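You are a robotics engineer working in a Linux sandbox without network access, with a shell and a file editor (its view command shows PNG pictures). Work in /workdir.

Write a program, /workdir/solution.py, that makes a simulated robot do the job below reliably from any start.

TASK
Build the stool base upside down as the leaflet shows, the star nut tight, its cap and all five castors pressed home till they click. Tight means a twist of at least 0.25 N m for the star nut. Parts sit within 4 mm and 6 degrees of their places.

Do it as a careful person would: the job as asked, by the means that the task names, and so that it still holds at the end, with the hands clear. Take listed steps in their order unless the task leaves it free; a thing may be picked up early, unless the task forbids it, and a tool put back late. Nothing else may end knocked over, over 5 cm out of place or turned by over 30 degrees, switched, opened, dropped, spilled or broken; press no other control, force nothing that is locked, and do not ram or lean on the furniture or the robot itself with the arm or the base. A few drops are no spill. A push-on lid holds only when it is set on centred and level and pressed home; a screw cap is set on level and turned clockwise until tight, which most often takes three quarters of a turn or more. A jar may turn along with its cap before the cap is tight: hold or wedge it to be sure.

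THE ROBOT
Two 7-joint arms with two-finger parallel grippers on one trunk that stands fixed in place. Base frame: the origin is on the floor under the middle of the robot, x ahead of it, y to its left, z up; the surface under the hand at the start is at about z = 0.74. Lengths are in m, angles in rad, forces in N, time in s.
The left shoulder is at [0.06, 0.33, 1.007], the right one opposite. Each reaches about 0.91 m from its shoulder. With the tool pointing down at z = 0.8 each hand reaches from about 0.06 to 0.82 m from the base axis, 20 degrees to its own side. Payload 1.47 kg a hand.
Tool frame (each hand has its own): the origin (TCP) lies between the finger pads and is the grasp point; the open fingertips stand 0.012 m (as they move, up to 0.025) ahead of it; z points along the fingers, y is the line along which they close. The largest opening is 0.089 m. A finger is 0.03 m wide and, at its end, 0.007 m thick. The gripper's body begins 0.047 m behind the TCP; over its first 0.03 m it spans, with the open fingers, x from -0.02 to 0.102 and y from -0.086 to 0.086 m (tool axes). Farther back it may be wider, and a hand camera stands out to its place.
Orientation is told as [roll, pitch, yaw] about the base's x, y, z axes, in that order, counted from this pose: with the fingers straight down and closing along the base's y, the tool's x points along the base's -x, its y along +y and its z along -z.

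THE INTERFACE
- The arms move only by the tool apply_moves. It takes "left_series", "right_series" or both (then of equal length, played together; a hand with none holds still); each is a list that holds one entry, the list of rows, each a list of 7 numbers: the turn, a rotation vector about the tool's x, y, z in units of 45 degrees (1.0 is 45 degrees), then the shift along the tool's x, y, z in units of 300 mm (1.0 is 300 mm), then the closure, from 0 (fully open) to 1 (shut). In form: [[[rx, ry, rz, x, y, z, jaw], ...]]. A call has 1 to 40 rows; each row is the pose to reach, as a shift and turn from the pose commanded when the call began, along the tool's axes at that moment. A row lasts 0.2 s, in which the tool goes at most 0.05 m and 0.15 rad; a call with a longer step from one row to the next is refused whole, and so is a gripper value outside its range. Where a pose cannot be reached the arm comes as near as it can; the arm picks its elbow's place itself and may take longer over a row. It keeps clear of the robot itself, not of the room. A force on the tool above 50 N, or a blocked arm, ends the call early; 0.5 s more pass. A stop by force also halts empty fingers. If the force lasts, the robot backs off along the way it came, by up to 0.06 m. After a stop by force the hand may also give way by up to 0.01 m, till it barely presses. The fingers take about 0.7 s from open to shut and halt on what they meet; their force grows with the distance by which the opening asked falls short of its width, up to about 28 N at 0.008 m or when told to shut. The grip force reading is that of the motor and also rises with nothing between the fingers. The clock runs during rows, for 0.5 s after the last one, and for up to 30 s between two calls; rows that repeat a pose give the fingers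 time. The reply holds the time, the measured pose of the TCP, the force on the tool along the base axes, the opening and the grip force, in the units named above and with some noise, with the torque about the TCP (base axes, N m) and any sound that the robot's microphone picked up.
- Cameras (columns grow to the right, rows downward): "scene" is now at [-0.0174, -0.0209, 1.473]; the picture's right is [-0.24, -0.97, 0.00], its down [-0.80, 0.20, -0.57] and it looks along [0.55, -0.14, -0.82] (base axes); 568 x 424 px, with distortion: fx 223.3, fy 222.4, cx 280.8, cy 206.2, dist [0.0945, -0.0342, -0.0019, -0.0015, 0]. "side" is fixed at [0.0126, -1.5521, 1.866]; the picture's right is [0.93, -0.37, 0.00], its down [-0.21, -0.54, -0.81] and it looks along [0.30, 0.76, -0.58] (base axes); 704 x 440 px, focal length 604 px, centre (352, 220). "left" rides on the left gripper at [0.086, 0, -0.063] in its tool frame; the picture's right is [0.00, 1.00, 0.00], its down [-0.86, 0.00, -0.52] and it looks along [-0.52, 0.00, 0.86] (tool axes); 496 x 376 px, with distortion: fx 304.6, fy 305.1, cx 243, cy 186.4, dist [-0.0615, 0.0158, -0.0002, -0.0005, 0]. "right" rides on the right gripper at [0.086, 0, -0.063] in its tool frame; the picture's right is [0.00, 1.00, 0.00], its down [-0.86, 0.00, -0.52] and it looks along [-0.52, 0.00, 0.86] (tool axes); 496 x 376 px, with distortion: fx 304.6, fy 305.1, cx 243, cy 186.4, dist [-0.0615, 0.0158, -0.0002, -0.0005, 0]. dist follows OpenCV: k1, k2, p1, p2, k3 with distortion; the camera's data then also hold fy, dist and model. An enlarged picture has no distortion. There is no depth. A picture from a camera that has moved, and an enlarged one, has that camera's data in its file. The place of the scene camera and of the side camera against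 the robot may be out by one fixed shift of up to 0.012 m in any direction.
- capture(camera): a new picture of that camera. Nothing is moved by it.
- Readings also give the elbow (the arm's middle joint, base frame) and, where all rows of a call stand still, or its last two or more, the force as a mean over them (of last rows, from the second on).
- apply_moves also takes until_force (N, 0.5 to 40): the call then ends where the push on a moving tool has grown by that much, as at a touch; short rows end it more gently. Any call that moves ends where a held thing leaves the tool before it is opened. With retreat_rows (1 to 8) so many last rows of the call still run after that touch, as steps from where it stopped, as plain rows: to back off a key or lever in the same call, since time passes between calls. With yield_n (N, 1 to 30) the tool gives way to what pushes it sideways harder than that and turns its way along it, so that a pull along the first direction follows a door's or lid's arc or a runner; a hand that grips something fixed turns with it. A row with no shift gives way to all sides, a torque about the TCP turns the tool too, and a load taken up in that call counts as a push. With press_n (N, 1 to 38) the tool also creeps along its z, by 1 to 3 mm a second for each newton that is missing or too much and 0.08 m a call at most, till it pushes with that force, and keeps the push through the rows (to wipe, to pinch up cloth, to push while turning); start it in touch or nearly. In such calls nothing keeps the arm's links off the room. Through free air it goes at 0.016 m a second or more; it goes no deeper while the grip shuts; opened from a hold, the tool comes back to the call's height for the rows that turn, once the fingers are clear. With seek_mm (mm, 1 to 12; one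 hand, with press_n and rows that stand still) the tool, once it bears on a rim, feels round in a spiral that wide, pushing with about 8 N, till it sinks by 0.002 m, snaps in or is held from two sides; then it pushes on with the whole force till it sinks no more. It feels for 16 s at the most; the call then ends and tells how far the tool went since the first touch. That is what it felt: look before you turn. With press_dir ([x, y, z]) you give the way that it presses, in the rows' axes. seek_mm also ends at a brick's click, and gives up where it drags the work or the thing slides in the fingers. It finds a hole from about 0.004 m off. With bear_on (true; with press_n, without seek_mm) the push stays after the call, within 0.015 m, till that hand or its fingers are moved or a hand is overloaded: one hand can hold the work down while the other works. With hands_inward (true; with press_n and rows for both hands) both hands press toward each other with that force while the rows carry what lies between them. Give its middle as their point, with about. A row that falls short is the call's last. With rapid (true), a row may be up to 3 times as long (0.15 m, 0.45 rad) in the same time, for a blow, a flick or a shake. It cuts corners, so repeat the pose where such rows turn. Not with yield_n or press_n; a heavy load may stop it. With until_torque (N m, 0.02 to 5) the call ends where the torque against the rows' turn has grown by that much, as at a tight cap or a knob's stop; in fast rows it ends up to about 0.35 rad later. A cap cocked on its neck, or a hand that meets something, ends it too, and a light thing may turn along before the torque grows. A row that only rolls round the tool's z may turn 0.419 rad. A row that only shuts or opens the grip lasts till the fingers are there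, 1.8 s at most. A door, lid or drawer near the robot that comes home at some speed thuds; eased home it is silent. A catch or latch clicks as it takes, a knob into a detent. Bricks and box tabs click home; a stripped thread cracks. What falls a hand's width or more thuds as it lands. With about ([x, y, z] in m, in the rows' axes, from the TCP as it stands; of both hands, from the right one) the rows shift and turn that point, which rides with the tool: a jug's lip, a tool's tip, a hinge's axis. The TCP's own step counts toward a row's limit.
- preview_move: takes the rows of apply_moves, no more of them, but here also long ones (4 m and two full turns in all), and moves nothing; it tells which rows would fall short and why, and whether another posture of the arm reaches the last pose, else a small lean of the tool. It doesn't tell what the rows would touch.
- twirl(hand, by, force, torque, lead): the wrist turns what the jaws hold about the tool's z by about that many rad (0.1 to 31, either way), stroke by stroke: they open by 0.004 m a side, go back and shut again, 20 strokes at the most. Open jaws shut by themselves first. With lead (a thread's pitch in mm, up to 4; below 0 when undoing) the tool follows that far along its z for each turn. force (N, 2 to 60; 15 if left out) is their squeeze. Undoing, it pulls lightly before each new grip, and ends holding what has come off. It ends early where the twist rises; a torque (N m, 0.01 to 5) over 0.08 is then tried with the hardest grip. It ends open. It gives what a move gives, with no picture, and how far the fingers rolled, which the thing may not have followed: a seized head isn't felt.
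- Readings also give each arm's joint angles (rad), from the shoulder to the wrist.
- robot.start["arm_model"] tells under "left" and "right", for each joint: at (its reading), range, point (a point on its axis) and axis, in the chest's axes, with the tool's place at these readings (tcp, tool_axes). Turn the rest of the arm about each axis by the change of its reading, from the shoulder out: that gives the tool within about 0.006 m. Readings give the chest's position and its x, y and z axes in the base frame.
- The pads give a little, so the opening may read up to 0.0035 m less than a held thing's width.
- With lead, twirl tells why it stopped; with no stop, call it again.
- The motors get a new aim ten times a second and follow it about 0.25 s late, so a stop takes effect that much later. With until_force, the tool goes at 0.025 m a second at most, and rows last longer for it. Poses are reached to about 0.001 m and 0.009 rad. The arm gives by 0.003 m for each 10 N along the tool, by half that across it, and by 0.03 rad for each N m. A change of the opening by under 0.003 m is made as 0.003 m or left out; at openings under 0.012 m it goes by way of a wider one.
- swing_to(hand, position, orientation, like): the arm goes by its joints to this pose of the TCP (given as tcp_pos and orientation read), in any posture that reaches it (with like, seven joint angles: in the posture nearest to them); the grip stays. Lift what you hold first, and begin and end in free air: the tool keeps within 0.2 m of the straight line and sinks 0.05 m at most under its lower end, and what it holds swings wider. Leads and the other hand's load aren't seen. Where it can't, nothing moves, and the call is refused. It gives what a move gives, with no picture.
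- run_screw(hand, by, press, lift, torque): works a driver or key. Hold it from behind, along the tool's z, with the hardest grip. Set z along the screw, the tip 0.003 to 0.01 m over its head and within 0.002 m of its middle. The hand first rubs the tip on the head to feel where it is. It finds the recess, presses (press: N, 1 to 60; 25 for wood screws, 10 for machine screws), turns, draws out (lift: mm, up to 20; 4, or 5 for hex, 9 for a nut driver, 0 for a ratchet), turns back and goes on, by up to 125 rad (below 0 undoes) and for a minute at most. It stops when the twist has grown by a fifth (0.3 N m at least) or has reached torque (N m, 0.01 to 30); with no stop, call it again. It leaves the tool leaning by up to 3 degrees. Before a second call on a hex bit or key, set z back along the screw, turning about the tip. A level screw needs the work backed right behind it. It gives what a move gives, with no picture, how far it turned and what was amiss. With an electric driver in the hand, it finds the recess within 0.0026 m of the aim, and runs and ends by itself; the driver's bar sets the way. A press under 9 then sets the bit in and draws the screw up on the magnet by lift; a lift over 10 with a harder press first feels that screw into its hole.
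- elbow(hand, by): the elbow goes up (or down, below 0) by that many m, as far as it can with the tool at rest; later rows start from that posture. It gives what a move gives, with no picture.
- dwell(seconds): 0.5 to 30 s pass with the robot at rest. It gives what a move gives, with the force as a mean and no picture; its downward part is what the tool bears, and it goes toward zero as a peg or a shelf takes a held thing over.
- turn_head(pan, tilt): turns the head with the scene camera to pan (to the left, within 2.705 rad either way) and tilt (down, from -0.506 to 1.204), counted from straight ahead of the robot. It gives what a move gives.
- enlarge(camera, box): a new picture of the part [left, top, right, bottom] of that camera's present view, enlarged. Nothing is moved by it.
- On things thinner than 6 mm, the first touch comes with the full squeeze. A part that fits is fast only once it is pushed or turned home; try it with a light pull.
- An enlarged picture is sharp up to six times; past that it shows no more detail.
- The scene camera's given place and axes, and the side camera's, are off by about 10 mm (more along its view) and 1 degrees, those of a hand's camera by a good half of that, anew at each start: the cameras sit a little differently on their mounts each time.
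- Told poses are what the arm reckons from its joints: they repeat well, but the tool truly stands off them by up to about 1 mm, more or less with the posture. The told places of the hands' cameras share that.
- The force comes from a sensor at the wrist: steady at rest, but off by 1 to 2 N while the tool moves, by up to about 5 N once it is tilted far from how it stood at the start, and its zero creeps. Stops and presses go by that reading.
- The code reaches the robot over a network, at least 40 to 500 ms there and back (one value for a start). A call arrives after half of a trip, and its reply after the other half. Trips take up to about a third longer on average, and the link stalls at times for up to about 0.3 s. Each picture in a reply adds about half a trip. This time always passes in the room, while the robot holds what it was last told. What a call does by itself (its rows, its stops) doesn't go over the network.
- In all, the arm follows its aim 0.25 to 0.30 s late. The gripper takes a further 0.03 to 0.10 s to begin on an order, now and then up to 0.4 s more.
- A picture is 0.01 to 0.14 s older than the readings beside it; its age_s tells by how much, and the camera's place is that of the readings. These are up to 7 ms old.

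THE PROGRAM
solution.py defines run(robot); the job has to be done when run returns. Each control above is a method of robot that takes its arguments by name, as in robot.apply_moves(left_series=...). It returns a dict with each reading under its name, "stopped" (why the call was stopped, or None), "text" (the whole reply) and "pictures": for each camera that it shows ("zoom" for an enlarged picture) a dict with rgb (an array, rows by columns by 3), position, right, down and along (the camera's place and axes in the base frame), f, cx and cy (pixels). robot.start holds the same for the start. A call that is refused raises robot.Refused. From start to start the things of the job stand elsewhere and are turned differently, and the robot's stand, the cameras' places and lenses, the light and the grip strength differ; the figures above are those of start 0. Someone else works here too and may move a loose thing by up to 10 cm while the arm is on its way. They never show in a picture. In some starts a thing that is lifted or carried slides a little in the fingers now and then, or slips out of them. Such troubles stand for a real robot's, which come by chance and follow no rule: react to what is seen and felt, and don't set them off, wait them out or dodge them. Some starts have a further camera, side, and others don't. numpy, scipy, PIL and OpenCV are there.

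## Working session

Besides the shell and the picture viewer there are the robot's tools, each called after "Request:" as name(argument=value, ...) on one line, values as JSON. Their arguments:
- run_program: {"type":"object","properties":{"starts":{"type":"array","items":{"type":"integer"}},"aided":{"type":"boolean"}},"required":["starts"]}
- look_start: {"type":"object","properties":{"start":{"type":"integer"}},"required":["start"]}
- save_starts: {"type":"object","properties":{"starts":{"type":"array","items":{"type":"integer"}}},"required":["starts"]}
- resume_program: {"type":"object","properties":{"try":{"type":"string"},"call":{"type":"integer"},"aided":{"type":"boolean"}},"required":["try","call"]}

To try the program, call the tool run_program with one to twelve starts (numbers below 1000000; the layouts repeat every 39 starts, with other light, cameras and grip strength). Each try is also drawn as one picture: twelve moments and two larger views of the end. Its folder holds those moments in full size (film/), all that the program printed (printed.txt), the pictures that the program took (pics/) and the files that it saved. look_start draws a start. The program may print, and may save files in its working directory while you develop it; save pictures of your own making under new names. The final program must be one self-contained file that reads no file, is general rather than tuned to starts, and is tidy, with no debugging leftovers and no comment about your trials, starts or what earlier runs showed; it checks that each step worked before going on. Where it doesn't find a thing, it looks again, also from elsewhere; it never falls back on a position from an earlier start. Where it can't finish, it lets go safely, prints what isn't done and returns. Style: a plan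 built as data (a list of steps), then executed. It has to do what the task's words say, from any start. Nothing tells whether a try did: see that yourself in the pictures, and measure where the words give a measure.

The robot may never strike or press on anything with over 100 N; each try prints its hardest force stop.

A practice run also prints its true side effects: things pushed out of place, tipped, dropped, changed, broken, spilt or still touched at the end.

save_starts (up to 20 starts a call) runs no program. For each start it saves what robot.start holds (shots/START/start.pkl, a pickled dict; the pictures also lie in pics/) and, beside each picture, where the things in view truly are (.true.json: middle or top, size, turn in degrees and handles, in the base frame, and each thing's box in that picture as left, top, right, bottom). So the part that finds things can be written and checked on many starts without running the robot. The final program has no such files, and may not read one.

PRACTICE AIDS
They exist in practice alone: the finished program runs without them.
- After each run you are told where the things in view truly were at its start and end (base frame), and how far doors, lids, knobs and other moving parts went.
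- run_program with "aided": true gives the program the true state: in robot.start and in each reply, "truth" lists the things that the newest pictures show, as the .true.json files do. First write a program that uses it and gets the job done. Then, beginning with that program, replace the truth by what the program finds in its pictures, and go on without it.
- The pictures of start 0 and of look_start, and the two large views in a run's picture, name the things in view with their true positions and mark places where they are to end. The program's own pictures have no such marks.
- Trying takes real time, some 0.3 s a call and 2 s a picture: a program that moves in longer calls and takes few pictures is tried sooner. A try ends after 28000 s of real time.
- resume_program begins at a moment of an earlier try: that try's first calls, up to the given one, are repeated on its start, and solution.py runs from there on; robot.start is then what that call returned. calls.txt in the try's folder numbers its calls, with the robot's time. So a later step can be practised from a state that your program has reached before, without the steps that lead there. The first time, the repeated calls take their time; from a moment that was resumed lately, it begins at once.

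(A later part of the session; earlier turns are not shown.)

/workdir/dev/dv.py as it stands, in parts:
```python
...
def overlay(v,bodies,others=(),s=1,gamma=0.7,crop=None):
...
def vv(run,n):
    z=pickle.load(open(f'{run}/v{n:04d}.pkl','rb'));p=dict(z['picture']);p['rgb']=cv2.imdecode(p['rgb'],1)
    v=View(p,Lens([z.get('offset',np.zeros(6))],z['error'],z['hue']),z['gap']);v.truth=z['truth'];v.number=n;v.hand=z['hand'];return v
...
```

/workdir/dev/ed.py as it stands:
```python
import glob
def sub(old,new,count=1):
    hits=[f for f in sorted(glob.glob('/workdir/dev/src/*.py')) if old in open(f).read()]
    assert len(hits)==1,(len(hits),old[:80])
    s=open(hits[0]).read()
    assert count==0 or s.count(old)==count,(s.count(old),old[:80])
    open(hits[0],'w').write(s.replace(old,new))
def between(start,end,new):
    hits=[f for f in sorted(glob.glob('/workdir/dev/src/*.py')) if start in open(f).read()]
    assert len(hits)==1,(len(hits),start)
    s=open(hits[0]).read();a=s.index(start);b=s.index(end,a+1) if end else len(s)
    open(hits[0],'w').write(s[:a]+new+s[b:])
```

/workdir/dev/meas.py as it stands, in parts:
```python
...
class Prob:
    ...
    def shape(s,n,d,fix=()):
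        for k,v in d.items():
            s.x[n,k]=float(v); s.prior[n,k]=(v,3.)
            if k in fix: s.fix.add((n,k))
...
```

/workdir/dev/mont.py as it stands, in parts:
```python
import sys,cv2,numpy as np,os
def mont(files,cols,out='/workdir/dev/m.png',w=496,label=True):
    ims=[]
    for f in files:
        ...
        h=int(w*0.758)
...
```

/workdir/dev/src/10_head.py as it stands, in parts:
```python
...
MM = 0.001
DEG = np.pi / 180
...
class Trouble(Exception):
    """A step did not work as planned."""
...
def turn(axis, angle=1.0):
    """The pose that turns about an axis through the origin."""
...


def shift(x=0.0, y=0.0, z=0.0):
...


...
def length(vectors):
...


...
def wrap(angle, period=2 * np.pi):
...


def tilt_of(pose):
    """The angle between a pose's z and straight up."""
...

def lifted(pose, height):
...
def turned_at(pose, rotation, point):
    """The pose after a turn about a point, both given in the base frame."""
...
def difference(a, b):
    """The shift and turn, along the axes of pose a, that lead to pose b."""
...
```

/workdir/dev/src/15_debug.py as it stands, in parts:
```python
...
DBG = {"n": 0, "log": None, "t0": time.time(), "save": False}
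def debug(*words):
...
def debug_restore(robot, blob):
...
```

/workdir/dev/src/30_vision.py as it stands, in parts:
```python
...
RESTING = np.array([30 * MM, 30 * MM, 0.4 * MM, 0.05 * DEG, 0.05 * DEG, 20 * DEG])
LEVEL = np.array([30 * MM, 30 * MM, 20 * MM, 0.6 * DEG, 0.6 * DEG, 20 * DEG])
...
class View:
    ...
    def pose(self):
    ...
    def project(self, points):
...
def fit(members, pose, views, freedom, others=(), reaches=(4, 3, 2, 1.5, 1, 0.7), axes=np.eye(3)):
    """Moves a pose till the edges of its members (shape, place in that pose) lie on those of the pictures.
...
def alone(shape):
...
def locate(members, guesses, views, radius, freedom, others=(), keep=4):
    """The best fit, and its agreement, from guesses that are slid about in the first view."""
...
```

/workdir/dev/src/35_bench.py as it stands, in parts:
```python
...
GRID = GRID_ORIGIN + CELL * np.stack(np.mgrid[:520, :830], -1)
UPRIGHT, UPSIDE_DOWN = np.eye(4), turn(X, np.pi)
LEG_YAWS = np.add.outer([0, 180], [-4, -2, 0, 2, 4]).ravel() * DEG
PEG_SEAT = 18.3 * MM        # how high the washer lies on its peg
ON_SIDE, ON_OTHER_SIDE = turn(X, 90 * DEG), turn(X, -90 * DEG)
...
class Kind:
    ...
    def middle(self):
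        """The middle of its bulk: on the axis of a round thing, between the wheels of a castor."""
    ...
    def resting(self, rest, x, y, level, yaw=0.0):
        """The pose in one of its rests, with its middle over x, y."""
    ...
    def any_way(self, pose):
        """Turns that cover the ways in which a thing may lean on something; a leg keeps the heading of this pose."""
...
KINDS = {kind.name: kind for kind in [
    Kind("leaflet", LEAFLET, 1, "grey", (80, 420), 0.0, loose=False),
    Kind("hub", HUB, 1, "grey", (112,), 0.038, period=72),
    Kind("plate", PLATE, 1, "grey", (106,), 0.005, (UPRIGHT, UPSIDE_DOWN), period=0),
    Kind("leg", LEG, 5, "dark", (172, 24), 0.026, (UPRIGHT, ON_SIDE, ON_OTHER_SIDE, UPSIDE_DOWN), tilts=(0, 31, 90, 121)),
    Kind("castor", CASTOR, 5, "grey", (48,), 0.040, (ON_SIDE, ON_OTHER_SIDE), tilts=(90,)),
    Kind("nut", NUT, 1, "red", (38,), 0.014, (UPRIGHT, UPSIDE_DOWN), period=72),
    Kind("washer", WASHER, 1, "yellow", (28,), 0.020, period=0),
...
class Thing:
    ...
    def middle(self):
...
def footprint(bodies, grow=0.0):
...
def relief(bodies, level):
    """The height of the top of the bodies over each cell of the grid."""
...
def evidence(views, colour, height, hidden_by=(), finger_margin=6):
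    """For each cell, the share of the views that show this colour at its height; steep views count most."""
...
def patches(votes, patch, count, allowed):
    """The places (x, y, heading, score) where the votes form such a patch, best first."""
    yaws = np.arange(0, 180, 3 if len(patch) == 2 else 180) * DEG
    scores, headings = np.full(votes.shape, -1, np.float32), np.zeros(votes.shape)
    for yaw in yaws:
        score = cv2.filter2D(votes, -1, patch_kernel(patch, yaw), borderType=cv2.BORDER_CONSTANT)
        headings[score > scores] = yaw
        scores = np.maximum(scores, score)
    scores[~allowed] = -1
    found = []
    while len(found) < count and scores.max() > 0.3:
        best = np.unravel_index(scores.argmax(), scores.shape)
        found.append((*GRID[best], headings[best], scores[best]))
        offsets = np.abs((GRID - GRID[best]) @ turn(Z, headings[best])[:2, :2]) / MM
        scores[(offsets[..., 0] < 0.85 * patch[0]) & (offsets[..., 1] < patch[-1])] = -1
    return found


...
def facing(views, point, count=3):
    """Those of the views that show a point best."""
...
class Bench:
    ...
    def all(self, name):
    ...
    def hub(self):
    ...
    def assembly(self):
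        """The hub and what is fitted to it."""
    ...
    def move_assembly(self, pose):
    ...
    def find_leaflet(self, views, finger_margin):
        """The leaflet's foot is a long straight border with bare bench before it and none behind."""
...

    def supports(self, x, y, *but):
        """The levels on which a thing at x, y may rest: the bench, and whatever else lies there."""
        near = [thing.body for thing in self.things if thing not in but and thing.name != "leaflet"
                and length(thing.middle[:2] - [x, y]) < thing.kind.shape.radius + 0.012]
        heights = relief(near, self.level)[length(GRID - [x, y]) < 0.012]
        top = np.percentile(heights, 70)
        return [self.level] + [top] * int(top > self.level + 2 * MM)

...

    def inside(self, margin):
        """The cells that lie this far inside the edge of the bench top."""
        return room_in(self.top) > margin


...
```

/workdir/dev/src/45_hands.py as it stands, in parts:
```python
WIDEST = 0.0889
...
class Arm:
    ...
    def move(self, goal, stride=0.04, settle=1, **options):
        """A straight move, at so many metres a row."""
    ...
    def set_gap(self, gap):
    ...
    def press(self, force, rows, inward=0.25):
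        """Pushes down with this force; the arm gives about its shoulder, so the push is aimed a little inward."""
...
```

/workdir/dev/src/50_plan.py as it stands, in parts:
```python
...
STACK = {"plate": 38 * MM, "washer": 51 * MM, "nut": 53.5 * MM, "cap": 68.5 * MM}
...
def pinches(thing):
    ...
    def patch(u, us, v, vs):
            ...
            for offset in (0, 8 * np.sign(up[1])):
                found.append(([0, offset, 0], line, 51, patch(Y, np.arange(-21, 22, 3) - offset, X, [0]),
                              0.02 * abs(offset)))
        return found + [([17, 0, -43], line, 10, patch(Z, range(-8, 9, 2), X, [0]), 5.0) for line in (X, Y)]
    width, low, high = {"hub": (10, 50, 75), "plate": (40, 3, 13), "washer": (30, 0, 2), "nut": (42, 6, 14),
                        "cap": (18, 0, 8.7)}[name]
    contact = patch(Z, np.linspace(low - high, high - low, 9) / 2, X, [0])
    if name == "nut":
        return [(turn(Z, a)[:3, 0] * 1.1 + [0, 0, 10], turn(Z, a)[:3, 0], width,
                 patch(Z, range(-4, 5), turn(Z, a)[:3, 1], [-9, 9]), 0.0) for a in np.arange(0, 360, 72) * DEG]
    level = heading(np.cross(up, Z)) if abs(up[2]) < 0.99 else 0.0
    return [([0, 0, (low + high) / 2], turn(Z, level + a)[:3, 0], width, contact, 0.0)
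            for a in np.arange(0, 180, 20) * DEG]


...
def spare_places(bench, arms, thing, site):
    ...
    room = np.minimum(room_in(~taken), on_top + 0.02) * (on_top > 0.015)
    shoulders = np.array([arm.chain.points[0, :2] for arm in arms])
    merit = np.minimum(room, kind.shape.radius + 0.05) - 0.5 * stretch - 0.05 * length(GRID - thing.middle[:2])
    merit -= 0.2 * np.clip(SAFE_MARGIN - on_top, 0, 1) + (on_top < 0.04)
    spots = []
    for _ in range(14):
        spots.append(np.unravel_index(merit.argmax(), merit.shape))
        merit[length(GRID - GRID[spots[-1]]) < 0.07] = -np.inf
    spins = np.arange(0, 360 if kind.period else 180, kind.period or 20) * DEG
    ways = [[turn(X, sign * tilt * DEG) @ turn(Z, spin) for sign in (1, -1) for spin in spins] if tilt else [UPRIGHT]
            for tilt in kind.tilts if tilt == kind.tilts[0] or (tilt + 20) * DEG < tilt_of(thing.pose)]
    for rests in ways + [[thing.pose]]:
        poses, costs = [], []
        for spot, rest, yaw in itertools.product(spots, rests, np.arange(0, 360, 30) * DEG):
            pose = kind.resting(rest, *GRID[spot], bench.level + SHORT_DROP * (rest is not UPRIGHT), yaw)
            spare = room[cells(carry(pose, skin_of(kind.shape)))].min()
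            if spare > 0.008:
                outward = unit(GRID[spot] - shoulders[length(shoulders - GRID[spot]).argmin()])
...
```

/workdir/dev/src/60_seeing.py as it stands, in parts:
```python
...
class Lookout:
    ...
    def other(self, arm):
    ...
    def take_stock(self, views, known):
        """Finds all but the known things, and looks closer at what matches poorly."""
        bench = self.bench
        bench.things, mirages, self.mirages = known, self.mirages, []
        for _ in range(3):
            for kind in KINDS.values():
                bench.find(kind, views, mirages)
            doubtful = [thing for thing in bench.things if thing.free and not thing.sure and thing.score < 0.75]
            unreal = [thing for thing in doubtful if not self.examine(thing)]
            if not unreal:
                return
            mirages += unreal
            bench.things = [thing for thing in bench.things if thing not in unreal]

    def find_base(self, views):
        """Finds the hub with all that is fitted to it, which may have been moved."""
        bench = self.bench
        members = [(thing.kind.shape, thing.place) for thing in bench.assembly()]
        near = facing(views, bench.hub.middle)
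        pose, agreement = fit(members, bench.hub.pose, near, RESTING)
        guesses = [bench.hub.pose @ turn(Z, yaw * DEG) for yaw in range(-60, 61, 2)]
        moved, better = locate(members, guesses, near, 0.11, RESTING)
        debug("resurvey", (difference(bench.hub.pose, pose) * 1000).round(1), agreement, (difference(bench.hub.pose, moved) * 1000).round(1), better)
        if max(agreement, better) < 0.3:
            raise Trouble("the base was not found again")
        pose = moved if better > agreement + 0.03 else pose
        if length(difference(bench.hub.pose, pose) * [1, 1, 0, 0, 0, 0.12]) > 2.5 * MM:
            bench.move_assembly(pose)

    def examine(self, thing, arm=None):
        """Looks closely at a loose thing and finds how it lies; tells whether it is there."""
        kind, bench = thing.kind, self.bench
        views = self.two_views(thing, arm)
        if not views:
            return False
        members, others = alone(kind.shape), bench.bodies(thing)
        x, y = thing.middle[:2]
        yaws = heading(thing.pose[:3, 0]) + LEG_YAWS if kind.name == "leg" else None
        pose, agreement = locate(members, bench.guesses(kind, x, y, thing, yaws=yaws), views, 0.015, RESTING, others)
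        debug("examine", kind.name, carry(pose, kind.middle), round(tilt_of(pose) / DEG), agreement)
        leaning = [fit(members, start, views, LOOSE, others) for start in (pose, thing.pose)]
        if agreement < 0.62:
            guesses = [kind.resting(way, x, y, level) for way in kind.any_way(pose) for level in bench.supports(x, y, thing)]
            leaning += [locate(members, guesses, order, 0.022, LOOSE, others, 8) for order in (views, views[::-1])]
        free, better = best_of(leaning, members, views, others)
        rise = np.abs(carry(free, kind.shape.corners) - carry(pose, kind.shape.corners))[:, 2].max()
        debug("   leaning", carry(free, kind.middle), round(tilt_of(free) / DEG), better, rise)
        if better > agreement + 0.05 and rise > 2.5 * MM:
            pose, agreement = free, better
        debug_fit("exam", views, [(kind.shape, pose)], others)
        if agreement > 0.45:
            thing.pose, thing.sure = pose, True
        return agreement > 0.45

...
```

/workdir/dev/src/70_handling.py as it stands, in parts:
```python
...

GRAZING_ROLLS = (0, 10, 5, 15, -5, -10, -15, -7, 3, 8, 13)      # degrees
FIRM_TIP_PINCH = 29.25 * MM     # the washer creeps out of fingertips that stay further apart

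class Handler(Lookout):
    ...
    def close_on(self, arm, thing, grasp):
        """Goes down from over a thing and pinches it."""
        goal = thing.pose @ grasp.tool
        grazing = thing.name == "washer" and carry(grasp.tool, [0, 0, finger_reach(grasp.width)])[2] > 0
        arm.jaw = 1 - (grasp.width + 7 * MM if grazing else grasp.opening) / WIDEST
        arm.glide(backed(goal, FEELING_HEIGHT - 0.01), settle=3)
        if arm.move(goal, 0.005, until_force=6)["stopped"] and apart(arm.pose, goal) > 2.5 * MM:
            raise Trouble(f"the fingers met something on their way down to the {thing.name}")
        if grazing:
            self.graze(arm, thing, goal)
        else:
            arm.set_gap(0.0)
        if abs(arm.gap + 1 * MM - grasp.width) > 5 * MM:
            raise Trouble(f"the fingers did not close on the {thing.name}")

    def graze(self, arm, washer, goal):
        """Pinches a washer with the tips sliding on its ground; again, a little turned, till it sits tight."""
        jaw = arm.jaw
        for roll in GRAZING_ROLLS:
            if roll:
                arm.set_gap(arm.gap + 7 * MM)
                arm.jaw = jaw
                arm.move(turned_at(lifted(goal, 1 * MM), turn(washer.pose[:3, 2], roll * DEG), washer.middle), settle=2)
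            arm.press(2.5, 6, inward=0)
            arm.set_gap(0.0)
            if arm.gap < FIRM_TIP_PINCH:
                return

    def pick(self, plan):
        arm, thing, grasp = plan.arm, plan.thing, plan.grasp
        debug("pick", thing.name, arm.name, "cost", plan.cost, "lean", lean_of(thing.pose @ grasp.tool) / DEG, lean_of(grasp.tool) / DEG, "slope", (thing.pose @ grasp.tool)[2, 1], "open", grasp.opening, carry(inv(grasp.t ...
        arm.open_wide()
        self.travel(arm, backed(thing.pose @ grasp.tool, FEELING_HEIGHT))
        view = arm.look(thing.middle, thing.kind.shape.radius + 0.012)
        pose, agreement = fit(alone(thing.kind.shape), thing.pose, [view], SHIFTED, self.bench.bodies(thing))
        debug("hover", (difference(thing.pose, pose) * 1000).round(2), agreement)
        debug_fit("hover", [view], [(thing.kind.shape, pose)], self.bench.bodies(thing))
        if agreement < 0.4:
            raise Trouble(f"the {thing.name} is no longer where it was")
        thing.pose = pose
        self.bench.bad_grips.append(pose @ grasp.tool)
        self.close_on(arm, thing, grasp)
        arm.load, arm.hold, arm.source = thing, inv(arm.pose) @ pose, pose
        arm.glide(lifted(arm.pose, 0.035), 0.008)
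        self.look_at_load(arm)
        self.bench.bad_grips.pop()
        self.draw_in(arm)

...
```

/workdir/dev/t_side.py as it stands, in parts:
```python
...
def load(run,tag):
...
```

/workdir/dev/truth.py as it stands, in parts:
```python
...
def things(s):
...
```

```bash
cd /workdir/dev; grep -E -A2 "press_n" ../runs/028_start282/log.txt | grep -E "#" | sed "s/, / /g; s/  */ /g; s/'press_dir.*}//" | cut -c1-170 | head -70
```

```text
 #82 t=202.2 l apply {'press_n': 2.5  [0.5715 0.2611 0.7643] F [-0.8 0.2 2.8] M [0.02 -0.05 0.01] gap 0.0369 0 
 #83 t=203.8 l apply [0.5719 0.261 0.7653] F [-0.3 0.3 3.8] M [0.0 -0.05 0.02] gap 0.0299 28.1 
 #84 t=205.5 l apply [0.5716 0.2611 0.7645] F [-0.2 0.2 3.2] M [0.0 -0.1 0.0] gap 0.0364 0.1 
 #86 t=209.7 l apply {'press_n': 2.5  [0.5713 0.2618 0.7644] F [-0.7 0.4 2.7] M [0.04 -0.09 0.02] gap 0.0364 0.2 
 #87 t=211.2 l apply [0.5713 0.2615 0.7655] F [-1.2 0.2 4.4] M [0.03 -0.04 0.01] gap 0.0289 27.5 
 #88 t=213.4 l apply [0.571 0.2611 0.7984] F [-0.1 0.1 -0.3] M [-0.01 -0.03 0.01] gap 0.0289 27.9 
 #115 t=286.4 l apply {'press_n': 2.5  [0.4632 0.2588 0.7644] F [0.9 0.5 1.9] M [-0.02 -0.07 0.03] gap 0.0369 0.7 
 #116 t=288.0 l apply [0.463 0.2585 0.7652] F [-0.6 -0.2 4.8] M [0.03 -0.02 -0.01] gap 0.0296 27.4 
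 #117 t=290.0 l apply [0.463 0.2585 0.7648] F [-0.2 0.0 0.0] M [0.01 -0.03 0.01] gap 0.0364 0 
 #119 t=294.1 l apply {'press_n': 2.5  [0.4618 0.2571 0.7645] F [-1.0 0.2 2.6] M [-0.01 0.0 0.0] gap 0.0364 0.1 
 #120 t=296.4 l apply [0.4617 0.2571 0.7668] F [-0.1 0.1 0.9] M [0.01 -0.01 0.0] gap 0 21.9 stopped in row 1 (left hand): the held thing left the tool; the commanded pose
 #121 t=297.8 l apply [0.4623 0.2571 0.7673] F [0.2 0.0 1.6] M [0.0 -0.1 0.0] gap 0.0081 0.6 
 #158 t=385.0 l apply {'press_n': 2.5  [0.4721 0.2535 0.7643] F [-1.2 0.0 2.7] M [0.05 0.0 0.01] gap 0.0369 0.1 
 #159 t=387.0 l apply [0.4727 0.2534 0.7649] F [-0.9 0.2 3.1] M [0.0 -0.03 0.01] gap 0.0291 27.7 
 #160 t=389.2 l apply [0.4722 0.2533 0.7986] F [0.0 -0.1 -0.2] M [0.02 -0.01 0.0] gap 0.0291 27.4 
 #187 t=455.0 l apply {'press_n': 2.5  [0.4214 0.1511 0.7644] F [-1.1 0.2 2.6] M [0.05 -0.09 0.02] gap 0.0364 0 
 #188 t=457.0 l apply [0.4209 0.151 0.7649] F [0.6 -0.1 2.4] M [0.06 -0.04 0.0] gap 0.0291 27.2 
 #189 t=459.2 l apply [0.4206 0.1518 0.7993] F [-0.2 -0.2 -0.1] M [0.02 -0.05 0.0] gap 0.0291 26.7 
 #216 t=525.7 l apply {'press_n': 2.5  [0.4737 0.259 0.7645] F [-1.3 0.3 2.8] M [0.02 -0.02 0.01] gap 0.0372 0.1 
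 #217 t=527.5 l apply [0.4741 0.259 0.7666] F [-0.5 -0.1 1.4] M [0.0 -0.04 0.0] gap 0 21.7 stopped in row 2 (left hand): the held thing left the tool; the commanded pose 
 #218 t=529.1 l apply [0.4749 0.2582 0.7674] F [-0.4 0.0 2.2] M [0.01 -0.03 0.01] gap 0.0081 0.1 
 #254 t=617.2 l apply {'press_n': 2.5  [0.4665 0.2651 0.7642] F [-1.4 0.2 2.7] M [-0.02 0.0 0.0] gap 0.0377 0.8 
 #255 t=619.0 l apply [0.4665 0.2651 0.7649] F [0.6 -0.1 2.5] M [-0.01 -0.03 0.0] gap 0.0291 28.6 
 #256 t=621.1 l apply [0.4661 0.2655 0.7985] F [-0.6 0.0 -0.3] M [0.01 -0.09 0.0] gap 0.0291 27.7 
 #283 t=687.7 l apply {'press_n': 2.5  [0.4234 0.1467 0.7645] F [-1.3 0.4 2.6] M [0.01 -0.07 0.0] gap 0.0369 0.1 
 #284 t=689.5 l apply [0.4234 0.1471 0.7651] F [-1.0 0.1 2.8] M [0.0 -0.07 0.0] gap 0.0291 26.9 
 #285 t=691.7 l apply [0.4232 0.1477 0.7986] F [-0.3 -0.1 -0.3] M [0.03 -0.05 0.0] gap 0.0291 27 
 #312 t=758.8 l apply {'press_n': 2.5  [0.4716 0.2571 0.7643] F [1.4 0.0 2.7] M [0.02 -0.01 0.0] gap 0.0372 0.1 
 #313 t=760.6 l apply [0.4711 0.2574 0.7651] F [-0.9 1.6 5.6] M [0.08 -0.02 0.0] gap 0.0296 27.7 
 #314 t=762.7 l apply [0.4716 0.2573 0.7651] F [-0.3 -0.1 0.0] M [0.02 -0.05 0.01] gap 0.0364 0.1 
 #316 t=766.8 l apply {'press_n': 2.5  [0.4713 0.2573 0.7642] F [-1.1 0.0 2.6] M [0.09 0.04 0.02] gap 0.0364 0.8 
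 #317 t=768.6 l apply [0.4716 0.2574 0.7653] F [-1.4 0.1 3.2] M [0.05 -0.06 0.01] gap 0.0299 26.8 
 #318 t=770.1 l apply [0.4715 0.2574 0.7646] F [-1.0 -0.1 2.7] M [0.07 -0.04 0.01] gap 0.0369 0.1 
 #320 t=774.2 l apply {'press_n': 2.5  [0.4728 0.2575 0.7644] F [-1.3 -0.1 2.6] M [0.09 -0.02 0.02] gap 0.0364 0 
 #321 t=776.1 l apply [0.4729 0.2572 0.7651] F [0.6 -0.2 2.7] M [0.05 -0.08 0.01] gap 0.0299 26.4 
 #322 t=777.7 l apply [0.473 0.2575 0.7644] F [-0.8 0.0 3.7] M [0.03 -0.04 0.0] gap 0.0364 0 
 #324 t=781.8 l apply {'press_n': 2.5  [0.4721 0.2575 0.7646] F [-1.1 0.1 2.7] M [0.0 -0.03 0.0] gap 0.0364 0 
 #325 t=783.8 l apply [0.4725 0.2578 0.7669] F [-0.2 -0.3 2.0] M [0.05 -0.03 0.01] gap 0 22.6 stopped in row 2 (left hand): the held thing left the tool; the commanded po
 #326 t=785.4 l apply [0.4726 0.2577 0.7676] F [-0.7 0.0 2.7] M [0.02 -0.08 0.0] gap 0.0099 0 
 #362 t=876.3 l apply {'press_n': 2.5  [0.4934 0.2486 0.7646] F [-1.6 0.1 3.2] M [0.06 -0.11 0.03] gap 0.0364 0.1 
 #363 t=877.9 l apply [0.493 0.2485 0.7667] F [-0.1 -0.3 1.5] M [0.03 -0.03 0.0] gap 0 21.9 stopped in row 1 (left hand): the force on the tool passed its limit at 50 N (
 #364 t=879.5 l apply [0.4928 0.2483 0.7673] F [-0.5 -0.1 1.9] M [0.01 -0.05 0.0] gap 0.0081 0 ['stops so far: 1 the hardest at 50 N']
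 #401 t=969.7 l apply {'press_n': 2.5  [0.5028 0.2513 0.7645] F [-1.3 0.1 2.8] M [0.02 -0.12 0.01] gap 0.0369 0.1 ['stops so far: 1 the hardest at 50 N']
 #402 t=971.3 l apply [0.503 0.2514 0.765] F [-0.8 0.4 3.7] M [0.04 -0.09 0.0] gap 0.0299 27.6 ['stops so far: 1 the hardest at 50 N']
 #403 t=972.9 l apply [0.5024 0.2514 0.7646] F [-1.0 0.4 2.7] M [0.0 -0.1 0.0] gap 0.0364 0.1 ['stops so far: 1 the hardest at 50 N']
 #405 t=977.1 l apply {'press_n': 2.5  [0.5021 0.2504 0.7643] F [-1.6 0.0 2.7] M [0.08 -0.1 0.03] gap 0.0364 0.1 ['stops so far: 1 the hardest at 50 N']
 #406 t=978.9 l apply [0.5026 0.2503 0.7651] F [-0.6 0.2 4.2] M [0.04 -0.04 0.02] gap 0.0296 26.8 ['stops so far: 1 the hardest at 50 N']
 #407 t=980.9 l apply [0.5023 0.2503 0.7651] F [-0.5 0.0 0.1] M [0.0 -0.09 0.0] gap 0.0359 0 ['stops so far: 1 the hardest at 50 N']
 #409 t=984.9 l apply {'press_n': 2.5  [0.5026 0.2507 0.7645] F [-0.9 0.1 2.6] M [0.02 -0.03 0.01] gap 0.0359 0.1 ['stops so far: 1 the hardest at 50 N']
 #410 t=986.5 l apply [0.5027 0.2507 0.7651] F [-1.6 0.1 4.2] M [0.02 -0.07 0.01] gap 0.0299 27.9 ['stops so far: 1 the hardest at 50 N']
 #411 t=988.5 l apply [0.5026 0.2508 0.765] F [-0.5 -0.4 0.2] M [0.06 -0.09 0.01] gap 0.0364 0.1 ['stops so far: 1 the hardest at 50 N']
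 #413 t=992.7 l apply {'press_n': 2.5  [0.5023 0.2511 0.7644] F [-1.5 0.2 2.8] M [0.02 -0.07 0.0] gap 0.0364 0 ['stops so far: 1 the hardest at 50 N']
 #414 t=994.3 l apply [0.5025 0.251 0.7652] F [-1.5 0.1 4.3] M [-0.01 0.0 0.0] gap 0.0289 28.1 ['stops so far: 1 the hardest at 50 N']
 #415 t=996.5 l apply [0.5016 0.2513 0.7987] F [-0.3 -0.2 -0.2] M [0.04 -0.07 0.0] gap 0.0289 27.8 ['stops so far: 1 the hardest at 50 N']
```

```bash
cd /workdir/dev; python3 - <<'EOF'
from ed import *
between('    def graze(self, arm, washer, goal):','    def pick(self, plan):','''    def graze(self, arm, washer, goal):
        """Pinches a washer with the tips sliding on its ground; again, a little turned, till it sits tight."""
        jaw = arm.jaw
        for attempt in len(self.bench.bad_grips) + np.arange(12):
            roll = turn(washer.pose[:3, 2], wrap(7 * DEG * attempt, 30 * DEG))
            arm.move(turned_at(lifted(goal, 1 * MM), roll, washer.middle), settle=2)
            arm.press(2.5, 6, inward=0)
            arm.set_gap(FIRM_TIP_PINCH - 2 * MM)
            if arm.gap < FIRM_TIP_PINCH:
                break
            arm.set_gap((1 - jaw) * WIDEST)

''')
sub('''            self.graze(arm, thing, goal)
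        else:
            arm.set_gap(0.0)
''','''            self.graze(arm, thing, goal)
        arm.set_gap(0.0)
''')
sub('''GRAZING_ROLLS = (0, 10, 5, 15, -5, -10, -15, -7, 3, 8, 13)      # degrees
''','')
EOF
cat > t_last.py <<'EOF'
from dv import *
import sys
ims=[]
for a in sys.argv[1:]:
    run=glob.glob(f'/workdir/runs/*{a}')[-1]
    job=debug_restore(None,pickle.load(open(sorted(glob.glob(run+'/s*end*'))[-1],'rb')))
    vs=[vv(run,int(f[-8:-4])) for f in sorted(glob.glob(run+'/v*.pkl'))[-10:]]
    v=facing(vs,job.bench.hub.middle)[0]
    c=v.project(job.bench.hub.middle)
    im=cv2.getRectSubPix(overlay(v,[]),(248,188),tuple(map(float,c)));im=cv2.resize(im,None,fx=2,fy=2,interpolation=cv2.INTER_CUBIC)
    cv2.putText(im,a+' '+str(v.number),(3,14),0,0.5,(0,0,255),1);ims.append(im)
mont(ims,3,w=400)
EOF
python3 t_last.py 026_start274 026_start286 026_start277 026_start288 026_start276 026_start290
```

```text
(no output)
```

View /workdir/dev/m.png

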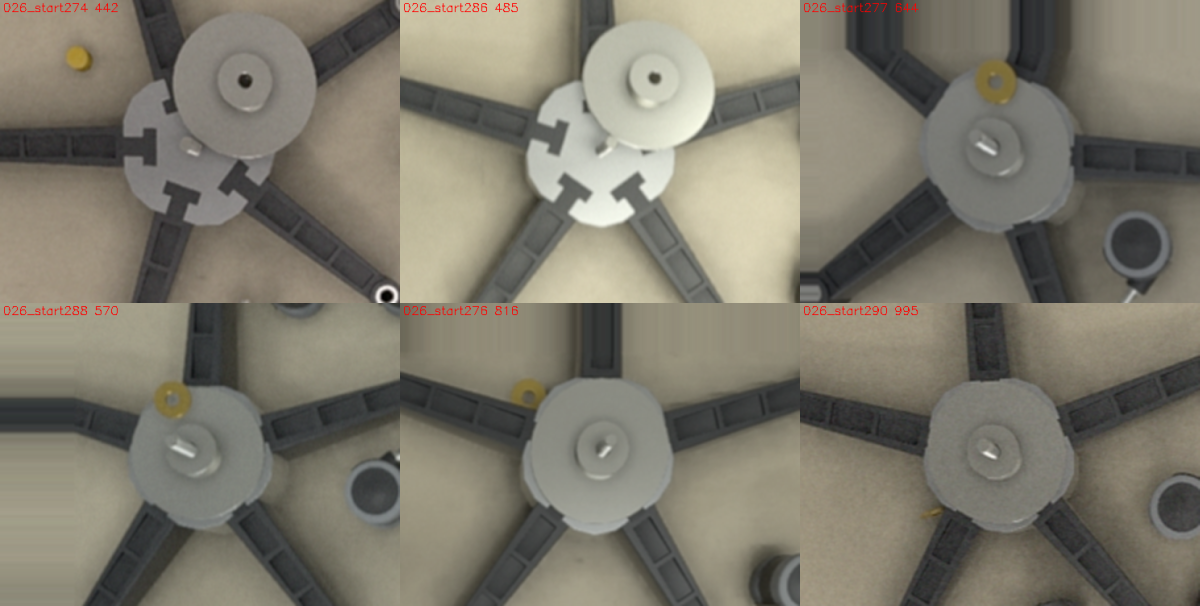

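```bash
cd /workdir/dev; grep -A400 "TEST DROP nut" ../runs/026_start289/log.txt | grep -E "nut|TROUBLE|^load" | cut -c1-170 | head -40; grep -h -B1 -A70 "the nut slipped" ../runs/02[0-5]*/log.txt | grep -E "found nut|examine nut|slipped"| cut -c1-150; cat t_flip.py | head -40
```

```text
TEST DROP nut [ 0.5811 -0.0948  0.8073]
TROUBLE set the star nut on the stud test: let go of the nut 
found nut [ 0.5493 -0.0847  0.747 ] 0.85 0.67 180
STATE 472 set_the_star_nut real 2036
plan nut [ 0.5493 -0.0847  0.747 ] None
examine nut [ 0.549  -0.0841  0.7467] 180 0.8057
plan nut [ 0.549  -0.0841  0.7467] None
aside nut [ 0.549  -0.0841  0.7467] -> [ 0.486  -0.136   0.7537] 180
pick nut right cost 0.6167 lean 0.004329 180 slope -6.136e-05 open 0.056 [-0.      0.0011  0.0102]
load [ -0.74  -0.97   0.16   0.46 -11.49  -2.35] 0.7762 0.2966
load [-0.  0.  0.  0.  0. -0.] 0.7714 0.7514
STATE 496 set_the_star_nut real 2105
plan nut [ 0.486  -0.136   0.7467] None
examine nut [ 0.4874 -0.1364  0.7467] 180 0.8036
plan nut [ 0.4874 -0.1364  0.7467] None
aside nut [ 0.4874 -0.1364  0.7467] -> [ 0.486  -0.136   0.7537] 180
pick nut right cost 0.5362 lean 0.006158 180 slope 4.789e-06 open 0.056 [ 0.     -0.0011  0.0102]
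load [  0.9    0.59   0.53   0.22 -10.75  -0.41] 0.7519 0.2794
load [ 0.  0.  0. -0. -0. -0.] 0.7349 0.7149
STATE 523 set_the_star_nut real 2175
plan nut [ 0.486  -0.136   0.7467] None
examine nut [ 0.487  -0.1362  0.7467] 180 0.8067
plan nut [ 0.487  -0.1362  0.7467] None
aside nut [ 0.487  -0.1362  0.7467] -> [ 0.486  -0.136   0.7537] 180
pick nut right cost 0.5357 lean 0.004696 180 slope -1.928e-05 open 0.056 [-0.     -0.0011  0.0102]
load [ -0.05   1.1    0.4    1.04 -12.18  -1.62] 0.7519 0.3948
load [ 0.  0.  0.  0.  0. -0.] 0.7896 0.7696
STATE 550 set_the_star_nut real 2240
plan nut [ 0.486  -0.136   0.7467] None
examine nut [ 0.4879 -0.136   0.7467] 180 0.7984
plan nut [ 0.4879 -0.136   0.7467] None
aside nut [ 0.4879 -0.136   0.7467] -> [ 0.486  -0.136   0.7537] 180
pick nut right cost 0.5366 lean 0.003666 180 slope 1.09e-05 open 0.056 [-0.      0.0011  0.0102]
load [  0.3   -1.56   0.12  -0.08 -12.08  -4.52] 0.7656 0.2649
load [ 0. -0.  0.  0.  0.  0.] 0.7563 0.7363
STATE 577 set_the_star_nut real 2311
plan nut [ 0.486  -0.136   0.7467] None
examine nut [ 0.4862 -0.1361  0.7467] 180 0.7995
plan nut [ 0.4862 -0.1361  0.7467] None
aside nut [ 0.4862 -0.1361  0.7467] -> [ 0.486  -0.136   0.7537] 180
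TROUBLE set the star nut on the stud the nut slipped out of the fingers 
found nut [0.4957 0.2969 0.7466] 1.1 0.68 0
examine nut [0.4958 0.2969 0.7464] 0 0.8454
TROUBLE set the star nut on the stud the nut slipped out of the fingers 
found nut [0.5785 0.2174 0.7468] 1.28 0.78 0
examine nut [0.5789 0.2176 0.7468] 0 0.8242
from t_side import *
for run in ('025_start234','025_start302','025_start308'):
    job=load(run,'set_the_star');b=job.bench
    job=debug_restore(None,pickle.load(open(sorted(glob.glob(f'/workdir/runs/{run}/s*set_the_star*.pkl'))[0],'rb')));b=job.bench
    nut=b.all('nut')[0];nut.pose=nut.kind.resting(UPSIDE_DOWN,*nut.middle[:2],b.level,0.3);nut.sure=True
    for tilts in ((0,),(0,65),(0,70),(0,90)):
        nut.kind.tilts=tilts;print(run,tilts,nut.middle);aside(job,nut)
```

```bash
cd /workdir/dev; python3 - <<'EOF'
from ed import *
# nut flip
sub('''        return [(turn(Z, a)[:3, 0] * 1.1 + [0, 0, 10], turn(Z, a)[:3, 0], width,
                 patch(Z, range(-4, 5), turn(Z, a)[:3, 1], [-9, 9]), 0.0) for a in np.arange(0, 360, 72) * DEG]
''','''        found = []
        for lobe, across in (turn(Z, a)[:3, :2].T for a in np.arange(0, 360, 72) * DEG):
            found += [(1.1 * lobe + 10 * Z, lobe, width, patch(Z, range(-4, 5), across, [-9, 9]), 0.0),
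                      (4.5 * lobe + 9.5 * Z, across, width + 1, patch(Z, range(-4, 5), lobe, [-1, 1]), 2.5)]
        return found
''')
sub('''(UPRIGHT, UPSIDE_DOWN), period=72),''','''(UPRIGHT, UPSIDE_DOWN), period=72, tilts=(0, 66)),''')
sub('''    spins = np.arange(0, 360 if kind.period else 180, kind.period or 20) * DEG
''','''    spins = [0.0] if kind.period == 360 else np.arange(0, 180, kind.period / 4 or 20) * DEG
''')
# things on top of the base
between('    def supports(self, x, y, *but):','    def inside(self, margin):','''    def supports(self, kind, x, y, *but):
        """The levels on which a thing at x, y may rest: the bench, and whatever else lies there."""
        span = 0.04 if kind.name == "plate" else 0.012
        near = [thing.body for thing in self.things if thing not in but and thing.name != "leaflet"
                and length(thing.middle[:2] - [x, y]) < thing.kind.shape.radius + span]
        heights = relief(near, self.level)[length(GRID - [x, y]) < span]
        top = np.percentile(heights, 90 if kind.name == "plate" else 70)
        return [self.level] + [top] * int(top > self.level + 2 * MM)

    def guesses(self, kind, x, y, *but, yaws=None):
        """Poses for a thing seen at x, y: in each of its rests, on each support."""
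        levels = self.supports(kind, x, y, *but) + [self.level + PEG_SEAT] * (kind.name == "washer")
        return [kind.resting(rest, x, y, level, yaw) for rest in kind.rests for level in levels
                for yaw in (kind.yaws(rest, 8) if yaws is None else yaws)]

    def find(self, kind, views, mirages=(), calibrated=True, on_base=False):
        """Adds the things of a kind that the views show, as many as are missing, but none at these mirages.

        on_base looks for them on top of the hub and its legs instead of on the bench.
        """
        missing, margin = kind.count - len(self.all(kind.name)), 8 if calibrated else 25
        if missing < 1:
            return
        if kind.name == "leaflet":
            self.things += self.find_leaflet(views, margin)
            return
        known = [thing for thing in self.things if thing.kind.colour != "wood" or kind.colour == "wood"]
        bright = kind.colour in ("red", "yellow")
        hidden_by = [thing for thing in known if not bright or thing.kind.colour == kind.colour]
        allowed = self.inside(0.004) & ~footprint([thing.body for thing in mirages if thing.kind is kind])
        height = self.level + kind.patch_height
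        if on_base:
            height = self.level + BASE_TOP + min(kind.patch_height, 2 * kind.middle[2])
            hidden_by = [thing for thing in hidden_by if thing.place is None]
            allowed &= footprint([thing.body for thing in self.assembly()], 0.02)
            allowed &= length(GRID - self.hub.pose[:2, 3]) > kind.patch[-1] / 2 * MM
        votes = evidence(views, kind.colour, height, [thing.body for thing in hidden_by], margin)
        found = []
        for x, y, yaw, score in patches(votes, kind.patch, missing + 2 * kind.loose, allowed):
            if not kind.loose:
                found.append(Thing(kind, kind.resting(UPRIGHT, x, y, self.level, yaw), score))
                continue
            yaws = yaw + LEG_YAWS if kind.name == "leg" else None
            near = facing(views, np.array([x, y, height]), 3 if calibrated else 1)
            radius = 0.04 if not calibrated else 0.03 if on_base else 0.012
            pose, agreement = locate(alone(kind.shape), self.guesses(kind, x, y, yaws=yaws), near, radius,
                                     RESTING if calibrated else LEVEL, [thing.body for thing in known])
            score += agreement * (3 if kind.name == "hub" else 1) - 0.25
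            plain = kind.name == "leg" and tilt_of(pose) < 1 * DEG and agreement > 0.55 and score > 1.0
            found.append(Thing(kind, pose, min(score, 0.7) if on_base else score, sure=plain))
            debug("found", kind.name, found[-1].middle.round(4), round(score, 2), round(agreement, 2), round(tilt_of(pose) / DEG), on_base)
        for thing in sorted(found, key=lambda thing: -thing.score):
            rivals = [other for other in self.all(kind.name) if length(other.middle - thing.middle) < 0.03]
            if thing.score > 0.4 and not rivals and len(self.all(kind.name)) < kind.count:
                self.things.append(thing)

''')
sub('''for level in bench.supports(x, y, thing)]''','''
                       for level in bench.supports(kind, x, y, thing)]''')
sub('''any_way(pose) 
''','''any_way(pose)
''')
sub('''PEG_SEAT = 18.3 * MM ''','''BASE_TOP = 39 * MM          # about how high a thing lies that has come to rest on the hub
PEG_SEAT = 18.3 * MM ''')
sub('''                bench.find(kind, views, mirages)
''','''                bench.find(kind, views, mirages)
                if kind.name in STACK and bench.assembly():
                    bench.find(kind, views, mirages, on_base=True)
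''')
between('    def find_base(self, views):','    def examine(self','''    def find_base(self, views):
        """Finds the hub with all that is fitted to it, which may have been moved."""
        bench, hub = self.bench, self.bench.hub
        members = [(thing.kind.shape, thing.place) for thing in bench.assembly()]

        def search(step, yaws):
            guesses = [shift(*step) @ hub.pose @ turn(Z, yaw * DEG) for yaw in yaws]
            return locate(members, guesses, facing(views, hub.middle + step), 0.11, RESTING)

        pose, agreement = fit(members, hub.pose, facing(views, hub.middle), RESTING)
        moved, better = search(np.zeros(3), range(-60, 61, 2))
        if max(agreement, better) < 0.3:
            steps = [0.18 * (x * X + y * Y) for x, y in itertools.product((-1, 0, 1), repeat=2)]
            moved, better = max((search(step, range(0, 360, 3)) for step in steps), key=lambda item: item[1])
        debug("resurvey", (difference(hub.pose, pose) * 1000).round(1), agreement, (difference(hub.pose, moved) * 1000).round(1), better)
        if max(agreement, better) < 0.3:
            raise Trouble("the base was not found again")
        pose = moved if better > agreement + 0.03 else pose
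        if length(difference(hub.pose, pose) * [1, 1, 0, 0, 0, 0.12]) > 2.5 * MM:
            bench.move_assembly(pose)

''')
EOF
grep -n "heights\b" src/35_bench.py | head; cat > t_top.py <<'EOF'
from t_side import *
import sys
def last_survey(run):
    vs=[vv(run,int(f[-8:-4])) for f in sorted(glob.glob(run+'/v*.pkl'))[-22:]]
    return [v for v in vs if v.pose[2,3]>1.1][-8:]
for a in sys.argv[1:]:
    run=glob.glob(f'/workdir/runs/*{a}')[-1];print('==',a)
    job=debug_restore(None,pickle.load(open(sorted(glob.glob(run+'/s*end*'))[-1],'rb')));b=job.bench
    views=last_survey(run);t0=time.time()
    job.find_base(views);print(b.hub.pose[:3,3],time.time()-t0)
    b.things=b.assembly()
    for kind in KINDS.values():
        DBG['quiet']=kind.name not in STACK
        b.find(kind,views)
        if kind.name in STACK: b.find(kind,views,on_base=True)
    DBG['quiet']=False
    print([(t.name,t.middle,round(t.score,2)) for t in b.things if t.free and t.name in STACK])
EOF
python3 t_top.py 026_start274 026_start286 026_start277 026_start288 026_start276 026_start290 026_start285
```

```text
47:        heights = np.linspace(1, -1, 130)
48:        around = np.sqrt(1 - heights ** 2) * np.exp(2.4j * np.arange(len(heights)))
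49:        return [swing(Z, up) @ turn(Z, yaw) for up in np.column_stack([around.real, around.imag, heights])
120:    heights = np.full(GRID.shape[:2], level, np.float32)
124:        heights[under] = np.maximum(heights[under], 2.0 - shape.entry(origins, -pose[2:3, :3], -0.5 * MM))
125:    return heights
257:        heights = relief(near, self.level)[length(GRID - [x, y]) < span]
258:        top = np.percentile(heights, 90 if kind.name == "plate" else 70)
== 026_start274
resurvey [ 1.5  0.8 -0.  -0.  -0.3 13.4] 0.4764 [ 1.5  0.8 -0.  -0.1 -0.3 13.5] 0.4766
[ 0.46  -0.082  0.74 ] 2.296137571334839
found plate [ 0.2574 -0.1226  0.7457] 0.35 0.2 180 False
found plate [ 0.3357 -0.3399  0.7456] 0.29 0.15 180 False
found plate [ 0.4891 -0.3658  0.7458] 0.31 0.18 180 False
found plate [ 0.5081 -0.119   0.7847] 0.88 0.56 0 True
found plate [ 0.5648 -0.2809  0.7454] 0.48 0.29 180 True
found plate [0.2457 0.0207 0.7457] 0.3 0.22 180 True
found nut [0.7842 0.2692 0.7462] 1.22 0.73 0 False
found washer [0.6291 0.1372 0.7587] 1.55 0.9 0 False
found washer [0.534  0.0178 0.759 ] 0.41 0.25 0 False
found cap [0.5364 0.0179 0.7456] 1.22 0.54 0 False
found cap [ 0.84   -0.354   0.7452] 0.35 0 0 False
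[('plate', array([ 0.508, -0.119,  0.785]), 0.7), ('nut', array([0.784, 0.269, 0.746]), np.float64(1.22)), ('washer', array([0.629, 0.137, 0.759]), np.float64(1.55)), ('cap', array([0.536, 0.018, 0.746]), np.float64(1.22))]
== 026_start286
resurvey [-0.5 -0.1 -0.1 -0.1  0.1 -5.9] 0.4223 [-0.5 -0.2 -0.1 -0.1  0.1 -5.8] 0.4227
[0.481 0.04  0.74 ] 2.3397717475891113
found plate [ 0.548  -0.014   0.7457] 0.41 0.2 0 False
found plate [ 0.3523 -0.4596  0.7457] 0.35 0.22 180 False
found plate [ 0.5025 -0.1959  0.7459] 0.28 0.16 180 False
found nut [0.7395 0.4688 0.7464] 1.21 0.75 0 False
found washer [0.7113 0.2335 0.7589] 1.43 0.78 0 False
found washer [0.7862 0.3391 0.7405] 0.4 0.24 0 False
found cap [0.7844 0.3427 0.7455] 1.33 0.63 0 False
found cap [ 0.8996 -0.3239  0.7485] 0.45 0.22 90 False
[('plate', array([ 0.548, -0.014,  0.746]), np.float64(0.41)), ('nut', array([0.739, 0.469, 0.746]), np.float64(1.21)), ('washer', array([0.711, 0.233, 0.759]), np.float64(1.43)), ('cap', array([0.784, 0.343, 0.745]), np.float64(1.33))]
== 026_start277
resurvey [ 0.3 -0.   0.  -0.  -0.   1.2] 0.4845 [ 0.3 -0.   0.  -0.  -0.   1.2] 0.4843
[0.521 0.019 0.74 ] 2.815333604812622
found nut [0.8001 0.3212 0.7461] 1.14 0.67 0 False
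found washer [0.6812 0.1707 0.7403] 0.41 0.32 0 False
found cap [0.5719 0.0212 0.7871] 0.66 0.51 0 True
found cap [0.5687 0.023  0.787 ] 0.37 0.3 180 True
[('nut', array([0.8  , 0.321, 0.746]), np.float64(1.14)), ('washer', array([0.681, 0.171, 0.74 ]), np.float64(0.41)), ('cap', array([0.572, 0.021, 0.787]), np.float64(0.66))]
== 026_start288
resurvey [-0.3  0.3  0.1 -0.1 -0.1 -2.3] 0.5081 [-0.3  0.3  0.1 -0.1 -0.1 -2.3] 0.5081
[0.531 0.04  0.74 ] 2.6210074424743652
found nut [0.7493 0.0839 0.7472] 1.22 0.75 0 False
found washer [0.7168 0.2327 0.741 ] 0.5 0.35 0 False
found washer [0.5736 0.0587 0.7828] 0.8 0.75 0 False
found cap [0.71   0.2341 0.7459] 1.41 0.72 0 False
[('nut', array([0.749, 0.084, 0.747]), np.float64(1.22)), ('washer', array([0.574, 0.059, 0.783]), np.float64(0.8)), ('cap', array([0.71 , 0.234, 0.746]), np.float64(1.41))]
== 026_start276
resurvey [ 0.7  1.2 -0.1 -0.2  0.1 -0.8] 0.4994 [ 0.7  1.2 -0.1 -0.2  0.1 -0.8] 0.4995
[0.531 0.069 0.74 ] 2.289693832397461
found nut [0.6446 0.2277 0.7469] 0.76 0.57 180 False
found washer [0.5855 0.1227 0.7408] 0.96 0.76 0 False
found washer [0.7032 0.4771 0.7407] 0.42 0.28 0 False
found cap [0.7014 0.48   0.7457] 1.41 0.74 0 False
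[('nut', array([0.645, 0.228, 0.747]), np.float64(0.76)), ('washer', array([0.586, 0.123, 0.741]), np.float64(0.96)), ('cap', array([0.701, 0.48 , 0.746]), np.float64(1.41))]
== 026_start290
resurvey [  0.1   0.7   0.2  -0.   -0.2 -11.4] 0.538 [  0.1   0.7   0.2  -0.   -0.2 -11.4] 0.5381
[ 0.49  -0.04   0.739] 2.7047019004821777
found nut [0.6056 0.3663 0.7457] 1.13 0.69 0 False
found washer [0.6233 0.384  0.74  ] 0.55 0.36 0 False
[('nut', array([0.606, 0.366, 0.746]), np.float64(1.13)), ('washer', array([0.623, 0.384, 0.74 ]), np.float64(0.55))]
== 026_start285
resurvey [-0.8  1.7  0.   0.   0.  10.2] 0.06147 [ -68.2  168.1   -0.     0.1   -0.  -427.8] 0.5478
[0.354 0.225 0.74 ] 36.195913314819336
[]
```

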